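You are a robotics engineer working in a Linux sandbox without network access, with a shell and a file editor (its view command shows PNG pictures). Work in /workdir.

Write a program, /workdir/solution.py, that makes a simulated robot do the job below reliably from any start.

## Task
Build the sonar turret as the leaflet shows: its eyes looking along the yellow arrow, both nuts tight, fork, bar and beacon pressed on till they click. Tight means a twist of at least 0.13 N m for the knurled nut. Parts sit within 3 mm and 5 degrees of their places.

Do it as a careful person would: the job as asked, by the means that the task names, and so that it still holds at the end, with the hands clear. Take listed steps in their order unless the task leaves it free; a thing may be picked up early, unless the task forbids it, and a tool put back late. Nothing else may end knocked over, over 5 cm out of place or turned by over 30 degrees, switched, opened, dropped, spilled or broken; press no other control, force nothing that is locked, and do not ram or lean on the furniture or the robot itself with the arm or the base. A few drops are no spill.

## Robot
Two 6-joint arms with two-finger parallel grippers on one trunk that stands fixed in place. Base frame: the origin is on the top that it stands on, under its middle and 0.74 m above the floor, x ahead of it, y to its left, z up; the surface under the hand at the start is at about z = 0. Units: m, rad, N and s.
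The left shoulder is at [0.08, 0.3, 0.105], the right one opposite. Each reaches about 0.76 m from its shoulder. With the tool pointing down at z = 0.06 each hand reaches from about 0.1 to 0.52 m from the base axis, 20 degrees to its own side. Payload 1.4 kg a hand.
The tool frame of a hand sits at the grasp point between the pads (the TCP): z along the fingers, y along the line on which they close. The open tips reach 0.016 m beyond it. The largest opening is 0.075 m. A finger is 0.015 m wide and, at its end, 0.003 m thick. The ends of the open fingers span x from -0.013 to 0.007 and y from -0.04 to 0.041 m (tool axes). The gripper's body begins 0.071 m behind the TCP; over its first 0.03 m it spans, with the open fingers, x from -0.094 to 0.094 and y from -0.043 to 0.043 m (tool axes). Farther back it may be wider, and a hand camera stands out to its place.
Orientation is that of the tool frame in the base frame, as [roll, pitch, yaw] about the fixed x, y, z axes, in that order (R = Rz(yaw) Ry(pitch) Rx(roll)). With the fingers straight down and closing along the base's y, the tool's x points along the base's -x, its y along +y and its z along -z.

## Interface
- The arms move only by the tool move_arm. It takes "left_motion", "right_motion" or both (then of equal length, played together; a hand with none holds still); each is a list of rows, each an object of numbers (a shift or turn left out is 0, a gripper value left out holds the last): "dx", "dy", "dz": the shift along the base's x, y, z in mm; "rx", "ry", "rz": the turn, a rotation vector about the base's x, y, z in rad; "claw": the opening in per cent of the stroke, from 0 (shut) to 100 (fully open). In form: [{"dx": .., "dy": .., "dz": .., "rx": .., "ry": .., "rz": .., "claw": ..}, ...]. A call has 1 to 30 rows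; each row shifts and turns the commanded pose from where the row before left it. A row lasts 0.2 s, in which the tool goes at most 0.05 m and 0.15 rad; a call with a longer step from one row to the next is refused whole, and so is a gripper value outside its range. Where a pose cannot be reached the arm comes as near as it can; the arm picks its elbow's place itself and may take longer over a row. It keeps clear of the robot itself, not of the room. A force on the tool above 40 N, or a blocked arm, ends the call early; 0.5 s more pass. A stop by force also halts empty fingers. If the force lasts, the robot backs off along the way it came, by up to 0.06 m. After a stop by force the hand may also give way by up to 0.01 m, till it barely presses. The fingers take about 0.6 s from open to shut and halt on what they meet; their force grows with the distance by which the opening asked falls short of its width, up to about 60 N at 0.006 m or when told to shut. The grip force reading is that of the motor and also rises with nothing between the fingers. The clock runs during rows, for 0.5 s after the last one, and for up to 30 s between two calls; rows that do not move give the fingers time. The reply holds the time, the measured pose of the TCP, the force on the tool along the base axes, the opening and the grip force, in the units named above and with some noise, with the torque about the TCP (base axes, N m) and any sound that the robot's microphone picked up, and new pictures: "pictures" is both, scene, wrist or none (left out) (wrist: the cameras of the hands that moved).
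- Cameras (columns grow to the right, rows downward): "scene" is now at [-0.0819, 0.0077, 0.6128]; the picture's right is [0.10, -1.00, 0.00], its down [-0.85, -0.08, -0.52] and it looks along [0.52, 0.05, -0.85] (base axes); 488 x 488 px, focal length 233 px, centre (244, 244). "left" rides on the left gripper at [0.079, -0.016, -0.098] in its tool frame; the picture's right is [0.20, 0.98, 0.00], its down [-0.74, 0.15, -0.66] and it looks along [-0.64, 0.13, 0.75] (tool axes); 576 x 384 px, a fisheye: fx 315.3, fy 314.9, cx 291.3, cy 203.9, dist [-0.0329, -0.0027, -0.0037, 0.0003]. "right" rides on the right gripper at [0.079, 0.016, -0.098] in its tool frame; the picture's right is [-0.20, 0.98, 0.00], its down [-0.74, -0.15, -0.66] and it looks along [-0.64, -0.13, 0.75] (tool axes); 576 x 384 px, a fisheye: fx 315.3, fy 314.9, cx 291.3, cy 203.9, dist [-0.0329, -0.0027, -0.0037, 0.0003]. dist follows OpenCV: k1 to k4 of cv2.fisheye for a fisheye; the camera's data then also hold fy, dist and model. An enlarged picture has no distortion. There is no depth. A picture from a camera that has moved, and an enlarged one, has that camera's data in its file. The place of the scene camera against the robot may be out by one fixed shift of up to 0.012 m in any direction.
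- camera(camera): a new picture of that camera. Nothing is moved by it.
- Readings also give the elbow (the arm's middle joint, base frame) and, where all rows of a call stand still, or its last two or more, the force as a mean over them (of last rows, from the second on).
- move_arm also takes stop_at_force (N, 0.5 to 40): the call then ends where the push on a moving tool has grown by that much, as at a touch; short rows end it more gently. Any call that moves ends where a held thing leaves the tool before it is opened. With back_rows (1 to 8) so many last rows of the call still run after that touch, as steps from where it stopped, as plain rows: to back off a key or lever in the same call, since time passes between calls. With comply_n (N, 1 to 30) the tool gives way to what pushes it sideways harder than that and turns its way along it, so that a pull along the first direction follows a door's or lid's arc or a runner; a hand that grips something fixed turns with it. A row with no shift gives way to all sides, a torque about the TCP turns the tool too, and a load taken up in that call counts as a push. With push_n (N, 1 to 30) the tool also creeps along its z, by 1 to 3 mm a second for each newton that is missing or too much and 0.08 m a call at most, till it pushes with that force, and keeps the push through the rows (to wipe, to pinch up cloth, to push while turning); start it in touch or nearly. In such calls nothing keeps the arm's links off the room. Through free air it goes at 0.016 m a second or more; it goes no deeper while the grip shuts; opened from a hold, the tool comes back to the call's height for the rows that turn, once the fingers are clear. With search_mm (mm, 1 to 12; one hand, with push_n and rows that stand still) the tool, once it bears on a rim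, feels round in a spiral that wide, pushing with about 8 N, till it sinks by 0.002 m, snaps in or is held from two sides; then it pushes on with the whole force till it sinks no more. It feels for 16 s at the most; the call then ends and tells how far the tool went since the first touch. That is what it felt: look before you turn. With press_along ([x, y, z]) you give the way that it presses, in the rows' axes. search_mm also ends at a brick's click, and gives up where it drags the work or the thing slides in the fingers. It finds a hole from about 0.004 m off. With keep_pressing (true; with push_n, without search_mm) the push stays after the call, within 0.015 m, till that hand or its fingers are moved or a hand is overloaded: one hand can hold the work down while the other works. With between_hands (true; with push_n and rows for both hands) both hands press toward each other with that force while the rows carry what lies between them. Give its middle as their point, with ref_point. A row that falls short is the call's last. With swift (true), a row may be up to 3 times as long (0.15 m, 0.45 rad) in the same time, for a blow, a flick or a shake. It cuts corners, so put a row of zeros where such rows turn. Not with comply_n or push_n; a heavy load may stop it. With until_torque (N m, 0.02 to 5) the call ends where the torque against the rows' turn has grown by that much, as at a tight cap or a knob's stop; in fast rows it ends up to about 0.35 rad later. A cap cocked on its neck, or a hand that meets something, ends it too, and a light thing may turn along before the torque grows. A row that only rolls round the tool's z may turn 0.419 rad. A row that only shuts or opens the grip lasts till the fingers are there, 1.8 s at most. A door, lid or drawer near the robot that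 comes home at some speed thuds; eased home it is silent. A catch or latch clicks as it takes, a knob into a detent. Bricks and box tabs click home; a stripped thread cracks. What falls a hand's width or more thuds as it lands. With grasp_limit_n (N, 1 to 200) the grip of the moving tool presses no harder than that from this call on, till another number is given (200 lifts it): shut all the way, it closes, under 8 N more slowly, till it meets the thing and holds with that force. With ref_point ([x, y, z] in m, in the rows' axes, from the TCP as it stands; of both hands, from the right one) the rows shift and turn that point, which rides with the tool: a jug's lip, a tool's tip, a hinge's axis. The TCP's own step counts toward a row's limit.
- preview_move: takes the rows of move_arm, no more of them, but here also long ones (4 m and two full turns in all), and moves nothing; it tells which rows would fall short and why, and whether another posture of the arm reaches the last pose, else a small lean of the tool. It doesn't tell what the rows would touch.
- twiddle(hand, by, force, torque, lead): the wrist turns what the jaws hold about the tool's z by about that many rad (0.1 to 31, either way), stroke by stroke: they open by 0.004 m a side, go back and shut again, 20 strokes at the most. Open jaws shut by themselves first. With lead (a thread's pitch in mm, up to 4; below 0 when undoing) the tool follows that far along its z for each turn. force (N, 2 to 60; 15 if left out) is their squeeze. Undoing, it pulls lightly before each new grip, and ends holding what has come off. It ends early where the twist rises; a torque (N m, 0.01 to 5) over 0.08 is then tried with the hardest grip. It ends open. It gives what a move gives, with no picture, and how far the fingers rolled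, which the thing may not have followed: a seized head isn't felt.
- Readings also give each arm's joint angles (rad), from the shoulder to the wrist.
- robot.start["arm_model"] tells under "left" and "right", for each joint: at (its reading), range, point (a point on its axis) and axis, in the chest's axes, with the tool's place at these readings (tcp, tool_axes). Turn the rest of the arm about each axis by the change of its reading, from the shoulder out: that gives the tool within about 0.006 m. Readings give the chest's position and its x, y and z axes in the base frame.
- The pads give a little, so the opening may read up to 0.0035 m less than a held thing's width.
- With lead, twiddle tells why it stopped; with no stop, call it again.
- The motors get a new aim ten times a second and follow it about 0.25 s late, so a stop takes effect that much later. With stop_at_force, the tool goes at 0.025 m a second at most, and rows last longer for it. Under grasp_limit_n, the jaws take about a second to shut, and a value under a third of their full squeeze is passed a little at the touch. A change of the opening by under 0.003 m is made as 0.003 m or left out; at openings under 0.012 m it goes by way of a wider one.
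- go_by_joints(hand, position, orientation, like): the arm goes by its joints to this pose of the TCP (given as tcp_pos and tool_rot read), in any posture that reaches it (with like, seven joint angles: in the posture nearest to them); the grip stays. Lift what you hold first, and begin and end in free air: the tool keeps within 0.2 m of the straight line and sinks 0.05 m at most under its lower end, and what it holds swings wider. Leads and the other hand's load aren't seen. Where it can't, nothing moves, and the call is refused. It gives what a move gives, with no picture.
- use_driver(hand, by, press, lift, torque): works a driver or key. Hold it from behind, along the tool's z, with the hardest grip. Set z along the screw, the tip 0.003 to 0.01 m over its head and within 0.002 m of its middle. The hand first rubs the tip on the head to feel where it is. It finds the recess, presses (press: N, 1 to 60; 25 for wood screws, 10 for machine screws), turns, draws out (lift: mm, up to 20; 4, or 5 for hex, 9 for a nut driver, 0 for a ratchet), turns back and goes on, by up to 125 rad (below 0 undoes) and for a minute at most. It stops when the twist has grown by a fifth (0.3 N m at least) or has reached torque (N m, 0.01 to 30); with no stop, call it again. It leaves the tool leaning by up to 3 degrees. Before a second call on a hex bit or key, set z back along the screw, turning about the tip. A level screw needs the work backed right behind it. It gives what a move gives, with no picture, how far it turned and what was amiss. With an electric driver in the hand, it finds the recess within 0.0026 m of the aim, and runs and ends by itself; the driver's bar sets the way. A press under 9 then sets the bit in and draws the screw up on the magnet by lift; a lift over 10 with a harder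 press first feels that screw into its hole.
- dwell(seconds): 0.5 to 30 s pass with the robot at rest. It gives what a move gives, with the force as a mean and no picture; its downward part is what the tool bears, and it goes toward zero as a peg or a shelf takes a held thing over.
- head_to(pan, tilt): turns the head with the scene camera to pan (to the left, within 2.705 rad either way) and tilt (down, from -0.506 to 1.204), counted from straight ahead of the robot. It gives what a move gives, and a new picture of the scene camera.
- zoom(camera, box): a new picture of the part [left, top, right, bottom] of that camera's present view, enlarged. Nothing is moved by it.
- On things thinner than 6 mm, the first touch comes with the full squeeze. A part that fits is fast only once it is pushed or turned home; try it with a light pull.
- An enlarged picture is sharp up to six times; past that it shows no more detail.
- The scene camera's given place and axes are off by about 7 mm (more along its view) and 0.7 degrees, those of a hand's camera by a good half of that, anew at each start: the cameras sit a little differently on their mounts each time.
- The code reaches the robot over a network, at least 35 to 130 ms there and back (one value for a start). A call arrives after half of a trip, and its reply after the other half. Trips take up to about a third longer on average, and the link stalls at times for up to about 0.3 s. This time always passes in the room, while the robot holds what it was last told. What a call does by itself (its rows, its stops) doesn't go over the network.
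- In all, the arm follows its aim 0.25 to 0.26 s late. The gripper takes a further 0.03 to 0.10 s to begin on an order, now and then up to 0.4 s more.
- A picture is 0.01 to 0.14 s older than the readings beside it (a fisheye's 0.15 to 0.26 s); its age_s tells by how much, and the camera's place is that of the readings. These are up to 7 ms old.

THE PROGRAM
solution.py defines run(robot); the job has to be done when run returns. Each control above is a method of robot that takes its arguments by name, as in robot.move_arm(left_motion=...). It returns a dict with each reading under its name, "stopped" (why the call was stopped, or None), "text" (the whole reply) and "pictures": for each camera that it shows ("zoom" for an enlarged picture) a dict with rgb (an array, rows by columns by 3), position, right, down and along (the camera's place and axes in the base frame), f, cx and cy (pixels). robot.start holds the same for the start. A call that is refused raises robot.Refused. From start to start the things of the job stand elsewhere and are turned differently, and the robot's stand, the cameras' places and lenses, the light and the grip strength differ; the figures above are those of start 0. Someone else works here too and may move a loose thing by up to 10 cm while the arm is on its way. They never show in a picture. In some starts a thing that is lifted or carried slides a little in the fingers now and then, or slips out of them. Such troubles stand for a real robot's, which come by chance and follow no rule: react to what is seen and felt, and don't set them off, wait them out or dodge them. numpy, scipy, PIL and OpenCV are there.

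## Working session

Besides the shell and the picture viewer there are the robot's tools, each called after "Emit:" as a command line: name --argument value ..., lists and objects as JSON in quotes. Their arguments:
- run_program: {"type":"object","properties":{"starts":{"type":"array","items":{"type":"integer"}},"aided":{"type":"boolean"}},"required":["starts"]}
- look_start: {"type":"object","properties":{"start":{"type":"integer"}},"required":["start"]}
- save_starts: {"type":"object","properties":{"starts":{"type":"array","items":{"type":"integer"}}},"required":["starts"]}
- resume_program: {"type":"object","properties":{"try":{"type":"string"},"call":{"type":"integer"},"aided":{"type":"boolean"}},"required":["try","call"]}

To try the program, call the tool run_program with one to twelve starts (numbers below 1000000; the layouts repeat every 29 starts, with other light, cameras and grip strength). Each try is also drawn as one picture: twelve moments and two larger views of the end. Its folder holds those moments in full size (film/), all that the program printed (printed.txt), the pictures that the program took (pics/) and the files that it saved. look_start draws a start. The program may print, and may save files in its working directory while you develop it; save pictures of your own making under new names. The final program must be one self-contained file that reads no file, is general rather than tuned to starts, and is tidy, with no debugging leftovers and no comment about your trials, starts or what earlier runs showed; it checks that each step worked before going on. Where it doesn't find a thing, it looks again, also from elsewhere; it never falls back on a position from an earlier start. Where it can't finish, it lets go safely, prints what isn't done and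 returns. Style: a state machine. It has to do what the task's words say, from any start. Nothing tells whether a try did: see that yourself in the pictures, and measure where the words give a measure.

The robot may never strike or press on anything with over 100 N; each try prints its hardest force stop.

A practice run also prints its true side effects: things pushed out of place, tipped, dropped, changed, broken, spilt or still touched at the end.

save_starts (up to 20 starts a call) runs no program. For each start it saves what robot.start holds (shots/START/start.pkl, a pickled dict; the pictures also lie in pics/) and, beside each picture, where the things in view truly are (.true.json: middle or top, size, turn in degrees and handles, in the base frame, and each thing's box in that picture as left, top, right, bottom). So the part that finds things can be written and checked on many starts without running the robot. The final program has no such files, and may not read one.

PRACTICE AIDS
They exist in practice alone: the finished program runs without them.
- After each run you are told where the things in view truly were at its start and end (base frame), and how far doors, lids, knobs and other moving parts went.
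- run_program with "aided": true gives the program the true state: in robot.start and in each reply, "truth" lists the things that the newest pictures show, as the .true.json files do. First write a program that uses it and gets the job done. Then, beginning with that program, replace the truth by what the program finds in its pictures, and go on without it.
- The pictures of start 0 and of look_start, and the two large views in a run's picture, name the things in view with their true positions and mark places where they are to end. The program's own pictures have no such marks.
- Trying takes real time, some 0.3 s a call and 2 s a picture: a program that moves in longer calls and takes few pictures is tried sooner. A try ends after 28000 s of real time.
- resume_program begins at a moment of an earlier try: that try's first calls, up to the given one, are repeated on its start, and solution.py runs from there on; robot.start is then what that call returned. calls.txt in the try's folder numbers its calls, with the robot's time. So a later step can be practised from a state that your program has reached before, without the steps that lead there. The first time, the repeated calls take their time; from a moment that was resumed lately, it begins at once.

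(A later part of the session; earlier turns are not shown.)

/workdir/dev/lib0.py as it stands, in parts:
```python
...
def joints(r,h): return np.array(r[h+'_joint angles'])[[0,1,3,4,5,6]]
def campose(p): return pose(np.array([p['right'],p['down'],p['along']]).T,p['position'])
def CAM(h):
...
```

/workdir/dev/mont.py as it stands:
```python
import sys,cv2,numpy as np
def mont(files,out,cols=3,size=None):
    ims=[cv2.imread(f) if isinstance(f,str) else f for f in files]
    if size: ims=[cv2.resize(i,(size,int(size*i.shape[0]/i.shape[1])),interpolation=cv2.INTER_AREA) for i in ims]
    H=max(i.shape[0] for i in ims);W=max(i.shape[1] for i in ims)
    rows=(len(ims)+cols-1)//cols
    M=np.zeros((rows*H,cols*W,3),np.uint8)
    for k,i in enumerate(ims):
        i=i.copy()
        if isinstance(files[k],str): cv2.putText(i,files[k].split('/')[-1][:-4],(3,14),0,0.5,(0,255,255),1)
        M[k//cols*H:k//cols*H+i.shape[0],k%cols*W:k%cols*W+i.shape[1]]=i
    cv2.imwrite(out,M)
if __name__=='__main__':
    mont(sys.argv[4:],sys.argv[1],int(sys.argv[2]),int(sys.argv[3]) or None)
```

View /workdir/pics/m1.png

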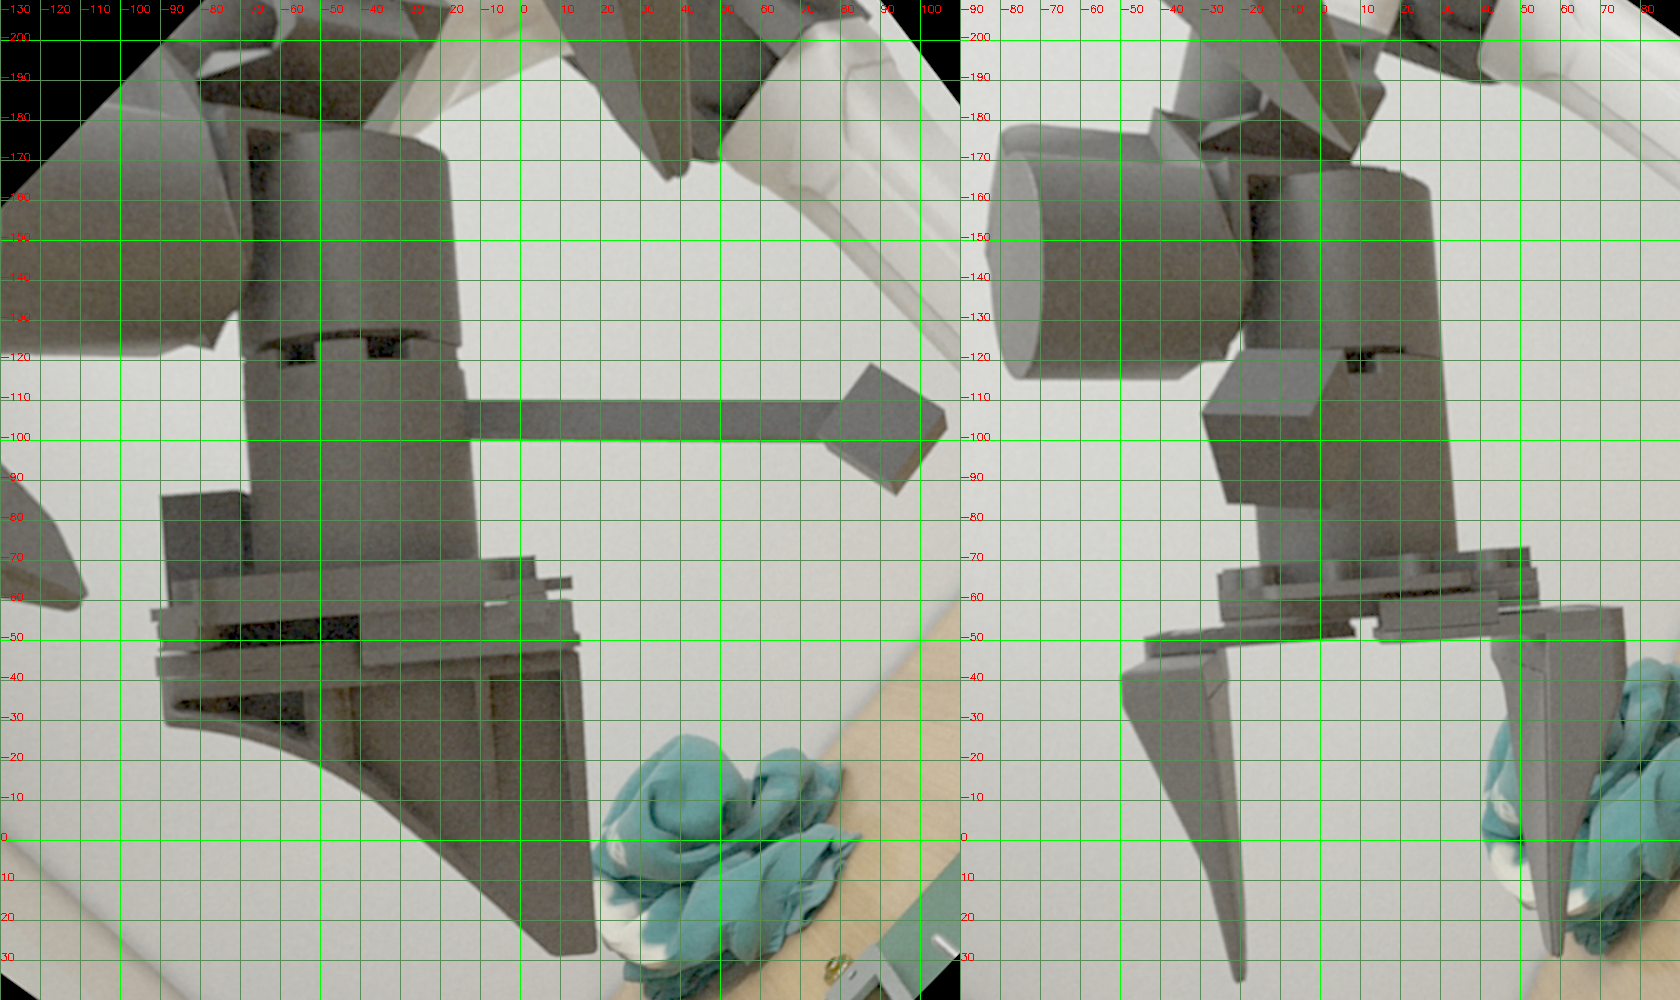

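```bash
cd /workdir
cd dev; cat > p1_geom.py <<'E'
import itertools

import cv2
import numpy as np
from scipy.spatial import ConvexHull
from scipy.spatial.transform import Rotation

MM = 0.001
DEG = np.pi / 180
X, Y, Z = np.eye(3)


# ---------------------------------------------------------------- rigid motions

def rot(vector):
    return cv2.Rodrigues(np.asarray(vector, float))[0]


def rotvec(R):
    return Rotation.from_matrix(R[:3, :3]).as_rotvec()


def pose(R=None, p=(0, 0, 0)):
    T = np.eye(4)
    if R is not None:
        T[:3, :3] = R
    T[:3, 3] = p
    return T


def shift(p):
    return pose(None, p)


def turn(vector, about=(0, 0, 0)):
    R = rot(vector)
    return pose(R, about - R @ np.asarray(about, float))


def inv(T):
    return pose(T[:3, :3].T, -T[:3, :3].T @ T[:3, 3])


def apply(T, points):
    return np.asarray(points) @ T[:3, :3].T + T[:3, 3]


def norm(v):
    return np.linalg.norm(v, axis=-1)


def unit(v):
    return np.asarray(v, float) / np.maximum(norm(v), 1e-12)[..., None]


def angle_between(a, b):
    return np.arccos(np.clip(unit(a) @ unit(b), -1, 1))


def swing(a, b):
    """The shortest turn that takes direction a to direction b, as a rotation vector."""
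    axis = np.cross(a, b)
    if norm(axis) < 1e-9:
        axis = np.cross(a, X if abs(a[0]) < 0.9 else Y)
    return unit(axis) * angle_between(a, b)


def difference(A, B):
    """Shift and rotation vector that take pose B to pose A."""
    return np.r_[A[:3, 3] - B[:3, 3], rotvec(A[:3, :3] @ B[:3, :3].T)]


def nudge(T, step):
    return pose(rot(step[3:]) @ T[:3, :3], T[:3, 3] + step[:3])


def grid(*axes):
    return np.array(list(itertools.product(*axes)), float)
E
cat > p2_shape.py <<'E'
from p1_geom import *


# ---------------------------------------------------------------- shapes made of convex solids

class Solid:
    """A convex piece of one colour; edges are its creases as (from, to, normal, normal)."""

    def __init__(self, vertices, colour, edges=()):
        self.vertices = np.asarray(vertices, float) * MM
        planes = ConvexHull(self.vertices).equations
        self.planes = planes[np.unique(np.round(planes, 5), axis=0, return_index=True)[1]]
        self.colour = colour
        self.edges = np.array(edges, float).reshape(-1, 4, 3) * [[MM], [MM], [1], [1]]
        self.centre = (self.vertices.min(0) + self.vertices.max(0)) / 2
        self.radius = norm(self.vertices - self.centre).max()


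def box(xs, ys, zs, colour, bevel=0.0, marks=()):
    low, high = np.sort(np.array([xs, ys, zs], float)).T
    middle, half = (low + high) / 2, (high - low) / 2
    signs = grid((-1, 1), (-1, 1), (-1, 1))
    rounding = unit(grid((0, 1), (0, 1), (0, 1))[1:]) if bevel else np.zeros((1, 3))
    vertices = [middle + s * (half - bevel + bevel * d) for s in signs for d in rounding]
    edges = []
    for a in range(3):
        for s in signs[signs[:, a] < 0]:
            inset = half - 0.29 * bevel
            inset[a] = half[a] - bevel
            normals = np.delete(np.diag(s), a, 0)
            edges.append((middle + s * inset, middle + (s + 2 * np.eye(3)[a]) * inset, *normals))
    return Solid(vertices, colour, edges + list(marks))


def circle(axis, sides):
    a = np.arange(sides) * 2 * np.pi / sides
    return np.c_[np.cos(a), np.sin(a), 0 * a] @ rot(swing(Z, axis)).T


def lathe(origin, profile, colour, axis=Z, sides=24, marks=()):
    """A round solid from (radius, height) pairs; its sharper rims are creases."""
    ring = circle(axis, sides)
    rims = [origin + r * ring + h * np.asarray(axis) for r, h in profile]
    outline = np.array([(0, profile[0][1])] + list(profile) + [(0, profile[-1][1])], float)
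    slopes = unit(np.diff(outline, axis=0))
    edges = []
    for rim, before, after in zip(rims, slopes, slopes[1:]):
        if before @ after < 0.75:
            for a, b, out in zip(rim, np.roll(rim, -1, 0), unit(ring + np.roll(ring, -1, 0))):
                edges.append((a, b, *(s[1] * out - s[0] * np.asarray(axis) for s in (before, after))))
    return Solid(np.vstack(rims), colour, edges + list(marks))


def outline_mark(points, normal):
    points = np.asarray(points, float)
    return [(a, b, normal, normal) for a, b in zip(points, np.roll(points, -1, 0))]


def round_mark(centre, radius, normal):
    return outline_mark(centre + radius * circle(normal, 20), normal)


def square_mark(xs, ys, z, normal=Z):
    return outline_mark([(xs[0], ys[0], z), (xs[1], ys[0], z), (xs[1], ys[1], z), (xs[0], ys[1], z)], normal)


def frame(outer, inner, zs, colour, x=0.0, marks=()):
    """Four walls round a rectangular opening, from the half sizes outside and inside."""
    (ox, oy), (ix, iy) = outer, inner
    ends = [box((x + s * ix, x + s * ox), (-oy, oy), zs, colour) for s in (-1, 1)]
    return ends + [box((x - ix, x + ix), (-oy, -iy), zs, colour, marks=marks),
                   box((x - ix, x + ix), (iy, oy), zs, colour)]


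class Shape:
    def __init__(self, solids):
        self.solids = solids
        self.vertices = np.vstack([s.vertices for s in solids])
        self.low, self.high = self.vertices.min(0), self.vertices.max(0)
        self.centre = (self.low + self.high) / 2
        self.radius = norm(self.vertices - self.centre).max()


def cast(bodies, rays):
    """Distance, solid's number and surface normal where unit rays from the origin first meet
    the bodies, which are (shape, pose) pairs."""
    depth = np.full(len(rays), np.inf)
    which = np.full(len(rays), -1)
    normals = np.zeros((len(rays), 3))
    number = -1
    for shape, T in bodies:
        eye, local = inv(T)[:3, 3], rays @ T[:3, :3]
        for solid in shape.solids:
            number += 1
            towards = solid.centre - eye
            near = np.flatnonzero(towards @ towards - np.maximum(local @ towards, 0) ** 2 < solid.radius ** 2)
            if not len(near):
                continue
            rate = local[near] @ solid.planes[:, :3].T
            rate[rate == 0] = 1e-12
            t = -(solid.planes[:, :3] @ eye + solid.planes[:, 3]) / rate
            entries = np.where(rate < 0, t, -np.inf)
            face, entry = entries.argmax(1), entries.max(1)
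            hit = (entry < np.where(rate > 0, t, np.inf).min(1)) & (entry > 0) & (entry < depth[near])
            depth[near[hit]], which[near[hit]] = entry[hit], number
            normals[near[hit]] = solid.planes[face[hit], :3] @ T[:3, :3].T
    return depth, which, normals
E
cat > p4_vision.py <<'E'
from p2_shape import *


# ---------------------------------------------------------------- pictures and edge fitting

class View:
    """An enlarged (pinhole) picture with the pose of its camera."""

    def __init__(self, picture, T=None):
        self.rgb = picture['rgb']
        self.f = picture['f']
        self.centre = np.array([picture['cx'], picture['cy']]) - 0.5
        self.T = camera_pose(picture) if T is None else T
        self.size = len(self.rgb)
        self.smooth = cv2.GaussianBlur(np.sqrt(self.rgb.astype(np.float32) + 4), (0, 0), 0.8)

    def pixels(self, points):
        """Of points in the camera's frame."""
        return self.centre + self.f * points[..., :2] / np.maximum(points[..., 2:], 1e-3)

    def rays(self, pixels):
        flat = (np.asarray(pixels, float) - self.centre) / self.f
        return unit(np.concatenate([flat, np.ones_like(flat[..., :1])], -1))

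    def shows(self, pixels, border=3):
        return ((pixels > border) & (pixels < self.size - 1 - border)).all(-1)


def camera_pose(picture):
    u, _, vt = np.linalg.svd(np.array([picture['right'], picture['down'], picture['along']]).T)
    return pose(u @ vt, picture['position'])


class Contour:
    """Samples of the edges that a shape at pose T (camera's frame) shows in a view."""

    def __init__(self, view, shape, T, others=(), count=350):
        eye = inv(T)[:3, 3]
        segments, owners, printed = [], [], []
        for k, solid in enumerate(shape.solids):
            flat = view.pixels(apply(T, solid.vertices)).astype(np.float32)
            hull = solid.vertices[cv2.convexHull(flat, returnPoints=False)[:, 0]]
            creases = solid.edges[(np.einsum('nij,nj->ni', solid.edges[:, 2:],
                                             unit(eye - solid.edges[:, 0])) > 0.1).all(1)]
            segments += [np.stack([hull, np.roll(hull, -1, 0)], 1), creases[:, :2]]
            owners.append(np.full(len(hull) + len(creases), k))
            printed += [np.zeros(len(hull), bool), (creases[:, 2] == creases[:, 3]).all(1)]
        segments, owners, printed = np.vstack(segments), np.concatenate(owners), np.concatenate(printed)
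        ends = view.pixels(apply(T, segments))
        lengths = np.minimum(norm(ends[:, 1] - ends[:, 0]), view.size) + 1e-6
        marks = np.cumsum(lengths)
        stations = np.arange(0.5, marks[-1], max(2.0, marks[-1] / (2 * count)))
        i = np.searchsorted(marks, stations)
        part = ((marks[i] - stations) / lengths[i])[:, None]
        points = segments[i, 1] + part * (segments[i, 0] - segments[i, 1])
        across = unit(ends[i, 1] - ends[i, 0])[:, ::-1] * (1, -1)
        seen = apply(T, points)
        pixels, distance = view.pixels(seen), norm(seen)
        step = across * (0.12 * MM * view.f / distance)[:, None]
        bodies = [(shape, T)] + list(others)
        depth, which, normals = (a.reshape(2, len(i), *a.shape[1:]) for a in
                                 cast(bodies, view.rays(np.vstack([pixels - step, pixels + step]))))
        colours = np.array([s.colour for body, _ in bodies for s in body.solids] + [''])[which]
        in_front = (which != owners[i]) & (depth < distance - 0.6 * MM)
        in_front |= (which == owners[i]) & printed[i] & (depth < distance - 1.5 * MM)
        leap = np.abs(np.minimum(depth[0], 9) - np.minimum(depth[1], 9)) > 2 * MM
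        two_colours = colours[0] != colours[1]
        bend = (normals[0] * normals[1]).sum(1) < 0.9
        keep = view.shows(pixels) & ~in_front.any(0) & (printed[i] | leap | two_colours | bend)
        self.points, self.pixels, self.across = points[keep], pixels[keep], across[keep]
        self.weights = np.where(two_colours | printed[i], 1.0, 0.35)[keep]


def edge_profiles(view, pixels, across, reach):
    """Strength of the colour change along each sample's normal, for offsets -reach..reach."""
    offsets = np.arange(-reach - 1, reach + 2, dtype=np.float32)
    along = across[:, ::-1] * (1, -1)
    total = 0
    for side in (-1.5, 0, 1.5):
        at = ((pixels + side * along)[:, None] + offsets[:, None] * across[:, None]).astype(np.float32)
        total = total + cv2.remap(view.smooth, at, None, cv2.INTER_LINEAR, borderMode=cv2.BORDER_REPLICATE)
    return norm(total[:, 2:] - total[:, :-2]) / 6


def match_edges(view, contour, reach):
    """For each sample the offset to the likeliest edge within reach, and a trust from 0 to 1."""
    strength = edge_profiles(view, contour.pixels, contour.across, reach + 1)
    left, middle, right = strength[:, :-2], strength[:, 1:-1], strength[:, 2:]
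    offsets = np.arange(-reach, reach + 1)
    merit = ((middle >= left) & (middle > right)) * np.sqrt(middle) * np.exp(-(offsets / reach) ** 2)
    rows, best = np.arange(len(merit)), merit.argmax(1)
    a, b, c = left[rows, best], middle[rows, best], right[rows, best]
    fine = np.clip(0.5 * (a - c) / np.minimum(a - 2 * b + c, -1e-6), -0.5, 0.5)
    return offsets[best] + fine, np.clip((b - 0.08) / 0.25, 0, 1) * (merit[rows, best] > 0)


def pixel_jacobian(view, seen, across, about):
    """How far samples move along their normals as the body shifts, and turns about a point."""
    slope = view.f / seen[:, 2:] * np.c_[across, -(across * seen[:, :2]).sum(1) / seen[:, 2]]
    return np.c_[slope, np.cross(seen - about, slope)]


def fit(shape, T, views, others=(), reaches=(8, 5, 3, 2), firm=(0.02, 0.02, 0.02, 0.5, 0.5, 0.5), prior=None):
    """Moves a shape until its edges lie on those of the views. Gives the pose and the share of
    its edges that were found. The pose is drawn toward prior (else T) with the spreads in firm."""
    prior = T if prior is None else prior
    stiffness = np.diag(1 / np.square(firm)) if np.ndim(firm) == 1 else firm
    share = 0.0
    for reach in reaches:
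        matched = []
        for view in views:
            back = inv(view.T)
            contour = Contour(view, shape, back @ T, [(s, back @ P) for s, P in others])
            if len(contour.points) > 5:
                offsets, trust = match_edges(view, contour, reach)
                matched.append((view, contour, contour.pixels + offsets[:, None] * contour.across, trust))
        if not matched:
            return T, 0.0
        for spread in np.array([1, 0.5, 0.3, 0.25]) * reach + 0.2:
            middle = apply(T, shape.centre)
            off = difference(prior @ shift(shape.centre), T @ shift(shape.centre))
            H, g, found, total = stiffness.copy(), stiffness @ off, 0.0, 0.0
            for view, contour, targets, trust in matched:
                back = inv(view.T)
                seen = apply(back @ T, contour.points)
                error = ((targets - view.pixels(seen)) * contour.across).sum(1)
                J = pixel_jacobian(view, seen, contour.across, apply(back, middle))
                J = J @ np.kron(np.eye(2), back[:3, :3])
                w = contour.weights * trust / (1 + (error / spread) ** 2) ** 2 / (4 * spread ** 2)
                H += J.T @ (J * w[:, None])
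                g += J.T @ (w * error)
                found += (contour.weights * np.minimum(2 * trust, 1) * np.exp(-(error / 1.5) ** 2)).sum()
                total += contour.weights.sum()
            step = np.linalg.solve(H, g)
            T = shift(step[:3]) @ turn(step[3:], middle) @ T
            share = found / total
    return T, share


def edge_maps(view, scale):
    """Blurred edge strength in a picture reduced by scale, for eight directions of the normal."""
    small = cv2.resize(view.smooth, None, fx=1 / scale, fy=1 / scale, interpolation=cv2.INTER_AREA)
    gx, gy = (cv2.Sobel(small, cv2.CV_32F, *order) / 8 for order in ((1, 0), (0, 1)))
    maps = []
    for a in np.arange(8) * np.pi / 8:
        c, s = np.float32(np.cos(a)), np.float32(np.sin(a))
        strength = np.maximum(norm(c * gx + s * gy) - norm(c * gy - s * gx), 0)
        maps.append(cv2.GaussianBlur(strength / (strength + 0.4), (0, 0), 0.8))
    return np.array(maps)


def slide(view, shape, poses, others=(), reach=60, scale=3):
    """Shifts each pose across the view to where its edges agree best; gives (merit, pose), best first."""
    n = int(reach / scale)
    maps = np.pad(edge_maps(view, scale), ((0, 0), (n + 1, n + 1), (n + 1, n + 1)))
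    windows = np.lib.stride_tricks.sliding_window_view(maps, (2 * n + 1, 2 * n + 1), (1, 2))
    back, results = inv(view.T), []
    for T in poses:
        contour = Contour(view, shape, back @ T, [(s, back @ P) for s, P in others], count=200)
        if len(contour.points) < 10:
            continue
        bins = np.round(np.arctan2(*contour.across.T[::-1]) * 8 / np.pi).astype(int) % 8
        u, v = np.round((contour.pixels.T + 0.5) / scale + 0.5).astype(int)
        merit = np.tensordot(contour.weights, windows[bins, v, u], 1) / contour.weights.sum()
        dv, du = np.unravel_index(merit.argmax(), merit.shape)
        middle = apply(back @ T, contour.points.mean(0))
        moved = view.rays(view.pixels(middle) + scale * np.array([du - n, dv - n])) * norm(middle)
        results.append((merit.max(), shift(view.T[:3, :3] @ (moved - middle)) @ T))
    return sorted(results, key=lambda result: -result[0])
E
cat > dbg.py <<'E'
import json,glob,pickle
from p4_vision import *
from mont import mont
np.set_printoptions(precision=4,suppress=True,linewidth=170)
def load(f):
    f=f[:-4] if f.endswith('.png') else f
    p=json.load(open(f+'.json'));p={k:(np.array(v) if isinstance(v,list) else v) for k,v in p.items()};p['rgb']=cv2.imread(f+'.png')[...,::-1].copy();return p
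def draw(view,bodies,others=(),k=1,gain=1.0,base=None):
    im=cv2.resize(np.ascontiguousarray(view.rgb[...,::-1] if base is None else base),None,fx=k,fy=k,interpolation=cv2.INTER_CUBIC)
    if gain!=1: im=(255*(im/255.)**(1/gain)).astype(np.uint8)
    back=inv(view.T)
    for i,(s,T) in enumerate(bodies):
        c=Contour(view,s,back@T,[(a,back@P) for j,(a,P) in enumerate(list(bodies)+list(others)) if j!=i],count=300)
        for p,w in zip(c.pixels,c.weights):
            cv2.circle(im,tuple(np.round(((p+.5)*k-.5)*16).astype(int)),14,(255,0,255) if w>.5 else (255,255,0),-1,cv2.LINE_AA,4)
    return im
E
cat > meas.py <<'E'
from dbg import *
import sys
def foot(d):
    px=d['px']
    arrow=outline_mark([(d['ax']-d['aw'],-d['ay0'],d['h']+.1),(d['ax']+d['aw'],-d['ay0'],d['h']+.1),(d['ax'],-d['ay1'],d['h']+.1)],Z)
    S=[box((-70,70),(-42,42),(0,d['h']),'grey',d['b'],arrow),box((-d['sx'],d['sx']),(-42-d['sy'],-41),(d['s0'],d['s1']),'yellow')]
    S+=frame((d['ox'],d['oy']),(d['ix'],d['iy']),(d['h'],d['ph']),'black',px)
    for s in (-1,1):
        S+=[lathe(np.array([px+s*d['pd'],0,0]),[(d['pr'],d['h']),(d['pr'],d['pz'])],'steel'),lathe(np.array([px+s*d['pd'],0,0]),[(d['sr'],d['pz']),(d['sr'],d['top']-d['c']),(d['sr']-d['c'],d['top'])],'steel',sides=16)]
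    return Shape(S)
def servo(d):
    lab=outline_mark([(-d['lx'],-10.05,d['l0']),(d['lx'],-10.05,d['l0']),(d['lx'],-10.05,d['l1']),(-d['lx'],-10.05,d['l1'])],-Y)
    holes=sum([round_mark(np.array([a*d['hx'],b*d['hy'],d['f1']+.05]),d['hr'],Z) for a in(-1,1) for b in (-1,1)],[])
    return Shape([box((-20,20),(-10,10),(0,d['h']),'blue',d['b'],lab),box((-d['fx'],d['fx']),(-d['fy'],d['fy']),(d['f0'],d['f1']),'blue',0.4,holes),
      lathe(np.array([d['sx'],0,0]),[(d['br'],d['h']),(d['br'],d['bh'])],'blue'),lathe(np.array([d['sx'],0,0]),[(d['sr'],d['bh']),(d['sr'],d['top']-d['c']),(d['sr']-d['c'],d['top'])],'brass')])
def plate(d):
    return Shape(frame((51,d['oy']),(d['ix'],d['iy']),(0,d['h']),'steel',marks=sum([round_mark(np.array([s*d['hx'],0,d['h']]),d['hr'],Z) for s in (-1,1)],[])))
def nut(d):
    return Shape([lathe(np.zeros(3),[(9.75,0),(9.75,d['h']-.5),(d['r2'],d['h'])],'brass',marks=round_mark(np.array([0,0,d['h']]),d['hr'],Z))])
def fork(d):
    S=[lathe(np.zeros(3),[(d['hr']-d['hc'],0),(d['hr'],d['hc']),(d['hr'],d['z0'])],'orange',marks=round_mark(np.zeros(3),d['br'],-Z)),box((-29,29),(-d['by'],d['by']),(d['z0'],d['z1']),'orange',d['b'])]
    for s in (-1,1):
        S+=[box((s*d['x1'],s*d['x2']),(-d['uy'],d['uy']),(d['z1'],d['z2']),'orange',0.4),lathe(np.array([s*d['px'],0,0]),[(d['pr'],d['z2']),(d['pr'],d['top']-d['c']),(d['pr']-d['c'],d['top'])],'orange',sides=16)]
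        S+=[box((s*d['x0'],s*d['x1']),(t*d['sl'],t*d['uy']),(d['z1'],d['z2']),'orange') for t in (-1,1)]
    return Shape(S)
def sensor(d):
    t=d['t']
    S=[box((-23,23),(-t,t),(0,d['h']),'blue'),box((-d['kx'],d['kx']),(t,t+d['ky']),(d['k0'],d['k1']),'black',.2),box((-d['qx'],d['qx']),(-t-d['qy'],-t),(d['q0'],d['q1']),'steel',1.0)]
    for s in(-1,1):S.append(lathe(np.array([s*d['cx'],0,d['cz']]),[(d['cr'],t),(d['cr'],d['cl'])],'steel',-Y,marks=round_mark(np.array([s*d['cx'],-d['cl'],d['cz']]),d['mr'],-Y)))
    return Shape(S)
def bar(d):
    return Shape([box((-31,31),(-d['y'],d['y']),(0,d['h']),'orange',d['b'],sum([round_mark(np.array([s*d['hx'],0,d['h']]),d['hr'],Z) for s in (-1,1)],[])),
      box((-d['bx'],d['bx']),(-d['by'],d['by']),(d['h'],d['top']),'orange',0,square_mark((-d['s'],d['s']),(-d['s'],d['s']),d['top'])+square_mark((-d['s2'],d['s2']),(-d['s2'],d['s2']),d['top']-1))])
def beacon(d):
    O=np.zeros(3)
    return Shape([lathe(O,[(d['pr']-d['c'],0),(d['pr'],d['c']),(d['pr'],d['z0'])],'steel',sides=16),lathe(O,[(9,d['z0']),(9,d['z1'])],'black'),lathe(O,[(d['r0'],d['z1']),(d['r1'],d['z2']),(d['r2'],d['z3']),(d['r3'],d['z4']),(.1,d['top'])],'red')])
A='../runs/007_start0/pics/%03d_zoom';B='../runs/008_start1/pics/%03d_zoom'
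P={'foot':(foot,dict(h=10,b=1.5,px=-10,ax=0,aw=9,ay0=21,ay1=36,sx=60,sy=.4,s0=2,s1=8,ox=23.5,oy=13.5,ix=21.5,iy=11.5,ph=32,pd=39,pr=6,pz=40,sr=2.5,c=.8,top=59),[(A%i,(0.309,0.108,0.041),-135,0) for i in (4,8,11,14)]),
 'servo':(servo,dict(h=36,b=.8,lx=15,l0=8,l1=20,hx=24,hy=5,hr=2,fx=27,fy=9.5,f0=26,f1=28.5,sx=10,br=7,bh=38,sr=3,c=.8,top=46),[(A%i,(0.407,0.284,0.034),-52,0) for i in (18,21,25,28)]),
 'plate':(plate,dict(oy=18,ix=20.6,iy=10.6,h=4,hx=39,hr=3.3),[(A%i,(0.458,0.186,0.025),-135,0) for i in (32,35,38,42)]),
 'nut':(nut,dict(h=10,r2=9.4,hr=2.9),[(A%i,(0.447,0.11,0.017),0,0) for i in (75,78,81,85)]),
 'fork':(fork,dict(hr=7,hc=.5,z0=10,z1=14,br=3.2,by=8,b=.7,x0=20,x1=23.3,x2=28.3,uy=7,z2=42,px=25.7,pr=2,c=.8,top=48,sl=1.2),[(A%i,(0.277,0.212,0.016),None,None) for i in (45,50,53)]+[(B%i,(0.382,-0.022,0.018),None,None) for i in (54,57,61)]),
 'sensor':(sensor,dict(t=.8,h=27,kx=11,ky=2.4,k0=9,k1=18,qx=5,qy=3,q0=21,q1=24.5,cx=11,cz=11,cr=8,cl=12.8,mr=6.8),[(A%i,(0.219,0.067,0.019),None,None) for i in (57,60,63,67)]+[(B%i,(0.227,-0.108,0.022),None,None) for i in (23,27,30,34,37)]),
 'bar':(bar,dict(y=8,h=8,b=.6,hx=25.7,hr=2.4,bx=8,by=8,top=16,s=4.4,s2=3.4),[(B%i,(0.246,0.165,0.019),-148,0) for i in (4,9,12)]),
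 'beacon':(beacon,dict(pr=2.9,c=.8,z0=6,z1=12,r0=8.3,r1=8,z2=24,r2=6.3,z3=29,r3=3,z4=31.5,top=32),[(A%70,(0.198,0.228,0.009),None,None)]+[(B%i,(0.288,-0.097,0.02),None,None) for i in (41,44)])}
def init(name):
    f,d,ims=P[name];s=f(d);out=[]
    for im,c,yaw,tilt in ims:
        v=View(load(im))
        if yaw is not None: Rs=[rot(Z*yaw*DEG)]
        else:
            tl={'fork':(90,115),'sensor':(90,23,-90),'beacon':(93,)}[name]
            Rs=[rot(Z*a*DEG)@rot(X*t*DEG) for a in range(0,360,8) for t in tl]
        res=slide(v,s,[pose(R,c)@shift(-s.centre) for R in Rs],reach=240,scale=8)
        best=None
        for m,T in res[:4]:
            T,sh=fit(s,T,[v],reaches=(20,14,10,8,5,3,2))
            if best is None or sh>best[1]:best=(T,sh)
        out.append((v,best[0]));print(im[-8:],round(best[1],2),end='; ')
    return out
def tune(name,vs,rounds=(1.,.5,.25,.1)):
    f,d,_=P[name];d=dict(d)
    def score(d,vs):
        s=f(d);tot=0
        for v,T in vs:
            c=Contour(v,s,inv(v.T)@T,count=900);e=edge_profiles(v,c.pixels,c.across,1)[:,1]
            tot+=(np.sqrt(e)*(.5+.5*c.weights)).mean()
        return tot
    for st in rounds:
      for rep in range(2):
        for k in d:
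            c=[]
            for m in (0,-1,1,-2,2):
                try:c.append((score({**d,k:d[k]+m*st*.5},vs),d[k]+m*st*.5))
                except Exception: pass
            d[k]=round(max(c)[1],3)
        s=f(d);vs=[(v,fit(s,T,[v],reaches=(6,3,2))[0]) for v,T in vs]
    print(name,d,[round(fit(s,T,[v],reaches=(2,))[1],2) for v,T in vs])
    return d,vs
if __name__=='__main__':
    for name in sys.argv[1:]:
        vs=init(name)
        mont([draw(v,[(P[name][0](P[name][1]),T)],gain=1.5) for v,T in vs],f'../pics/fit_{name}.png',2 if len(vs)<5 else 3)
        pickle.dump(vs,open(f'fit_{name}.pkl','wb'));print()
E
time python3 meas.py foot servo plate nut bar
```

```text
004_zoom 0.63; 008_zoom 0.64; 011_zoom 0.6; 014_zoom 0.72; 
018_zoom 0.87; 021_zoom 0.49; 025_zoom 0.71; 028_zoom 0.58; 
032_zoom 0.75; 035_zoom 0.66; 038_zoom 0.39; 042_zoom 0.66; 
075_zoom 0.7; 078_zoom 0.55; 081_zoom 0.46; 085_zoom 0.44; 
004_zoom 0.71; 009_zoom 0.68; 012_zoom 0.53; 
real	0m2.214s
user	0m3.094s
sys	0m0.298s
```

View /workdir/pics/fit_foot.png

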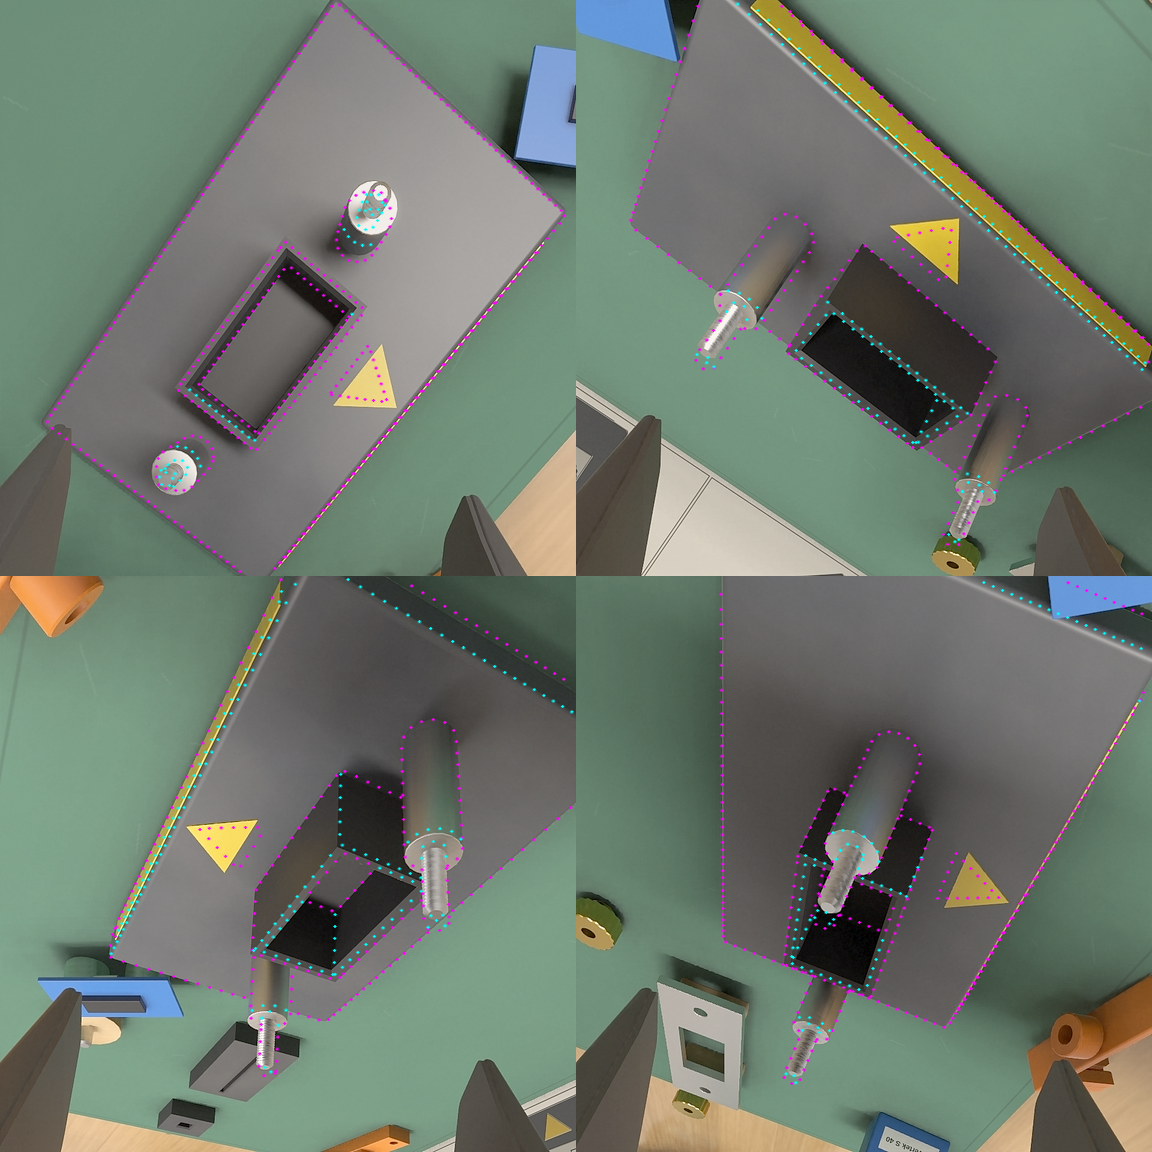

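```bash
cd /workdir/dev; python3 - <<'E'
s=open('meas.py').read()
s=s.replace("aw=9,ay0=21,ay1=36","aw=10,ay0=24,ay1=39").replace("ix=21.5,iy=11.5,ph=32,pd=39,pr=6,pz=40,sr=2.5,c=.8,top=59","ix=20.5,iy=10.5,ph=32,pd=40,pr=6,pz=41,sr=2.5,c=.8,top=57,cw=1.4")
s=s.replace("(d['h'],d['ph']),'black',px)","(d['h'],d['ph']),'black',px,square_mark((px-d['ix']-d['cw'],px+d['ix']+d['cw']),(-d['iy']-d['cw'],d['iy']+d['cw']),d['ph']))")
s=s.replace("""        mont([draw(v,[(P[name][0](P[name][1]),T)]""","""        print();d,vs=tune(name,vs)
        mont([draw(v,[(P[name][0](d),T)]""")
open('meas.py','w').write(s)
E
export OMP_NUM_THREADS=1 OPENBLAS_NUM_THREADS=1; (python3 meas.py foot servo plate nut bar beacon > m1.txt &  python3 meas.py fork sensor > m2.txt; wait); cat m1.txt m2.txt
```

```text
004_zoom 0.68; 008_zoom 0.75; 011_zoom 0.73; 014_zoom 0.75; 
foot {'h': 10.225, 'b': 1.5, 'px': -10.0, 'ax': 0.05, 'aw': 11.275, 'ay0': 23.925, 'ay1': 39.125, 'sx': 59.675, 'sy': 0.4, 's0': 1.7, 's1': 8.3, 'ox': 23.7, 'oy': 13.6, 'ix': 20.55, 'iy': 10.35, 'ph': 32.0, 'pd': 40.3, 'pr': 6.0, 'pz': 41.05, 'sr': 2.5, 'c': 2.3, 'top': 57.375, 'cw': 1.35} [np.float64(0.74), np.float64(0.82), np.float64(0.79), np.float64(0.82)]

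018_zoom 0.87; 021_zoom 0.49; 025_zoom 0.71; 028_zoom 0.58; 
servo {'h': 36.625, 'b': 1.55, 'lx': 15.05, 'l0': 6.675, 'l1': 18.55, 'hx': 24.0, 'hy': 5.0, 'hr': 2.05, 'fx': 27.0, 'fy': 9.45, 'f0': 26.125, 'f1': 28.5, 'sx': 10.05, 'br': 7.025, 'bh': 35.525, 'sr': 3.0, 'c': 0.925, 'top': 45.8} [np.float64(0.92), np.float64(0.83), np.float64(0.88), np.float64(0.84)]

032_zoom 0.75; 035_zoom 0.66; 038_zoom 0.39; 042_zoom 0.66; 
plate {'oy': 17.95, 'ix': 20.8, 'iy': 10.725, 'h': 3.275, 'hx': 40.175, 'hr': 3.1} [np.float64(0.91), np.float64(0.63), np.float64(0.74), np.float64(0.66)]

075_zoom 0.7; 078_zoom 0.55; 081_zoom 0.46; 085_zoom 0.44; 
nut {'h': 10.0, 'r2': 9.15, 'hr': 2.9} [np.float64(0.8), np.float64(0.54), np.float64(0.5), np.float64(0.45)]

004_zoom 0.71; 009_zoom 0.68; 012_zoom 0.53; 
bar {'y': 8.0, 'h': 7.875, 'b': 0.65, 'hx': 26.325, 'hr': 2.325, 'bx': 7.5, 'by': 7.425, 'top': 15.9, 's': 4.2, 's2': 4.225} [np.float64(0.94), np.float64(0.86), np.float64(0.62)]

070_zoom 0.69; 041_zoom 0.56; 044_zoom 0.76; 
beacon {'pr': 2.85, 'c': -0.075, 'z0': 6.0, 'z1': 12.0, 'r0': 8.4, 'r1': 8.0, 'z2': 24.1, 'r2': 6.3, 'z3': 29.0, 'r3': 2.7, 'z4': 31.5, 'top': 32.0} [np.float64(0.69), np.float64(0.63), np.float64(0.81)]

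045_zoom 0.68; 050_zoom 0.41; 053_zoom 0.32; 054_zoom 0.54; 057_zoom 0.49; 061_zoom 0.5; 
fork {'hr': 6.5, 'hc': -0.3, 'z0': 10.0, 'z1': 14.0, 'br': 2.05, 'by': 7.95, 'b': 0.7, 'x0': 20.15, 'x1': 23.4, 'x2': 28.4, 'uy': 6.725, 'z2': 41.9, 'px': 25.325, 'pr': 1.15, 'c': 1.8, 'top': 47.0, 'sl': -1.15} [np.float64(0.73), np.float64(0.49), np.float64(0.34), np.float64(0.65), np.float64(0.62), np.float64(0.64)]

057_zoom 0.69; 060_zoom 0.64; 063_zoom 0.59; 067_zoom 0.65; 023_zoom 0.62; 027_zoom 0.6; 030_zoom 0.48; 034_zoom 0.7; 037_zoom 0.54; 
sensor {'t': 0.8, 'h': 27.1, 'kx': 10.95, 'ky': 2.525, 'k0': 8.5, 'k1': 17.8, 'qx': 4.525, 'qy': 1.375, 'q0': 22.025, 'q1': 24.125, 'cx': 11.5, 'cz': 12.85, 'cr': 8.05, 'cl': 12.75, 'mr': 8.0} [np.float64(0.7), np.float64(0.7), np.float64(0.57), np.float64(0.64), np.float64(0.84), np.float64(0.8), np.float64(0.73), np.float64(0.82), np.float64(0.8)]
```

```bash
cd /workdir; python3 dev/mont.py pics/m1.png 1 1500 pics/fit_fork.png;  python3 dev/mont.py pics/m2.png 1 1400 pics/fit_sensor.png; python3 dev/mont.py pics/m3.png 2 900 pics/fit_nut.png pics/fit_beacon.png
```

```text
(no output)
```

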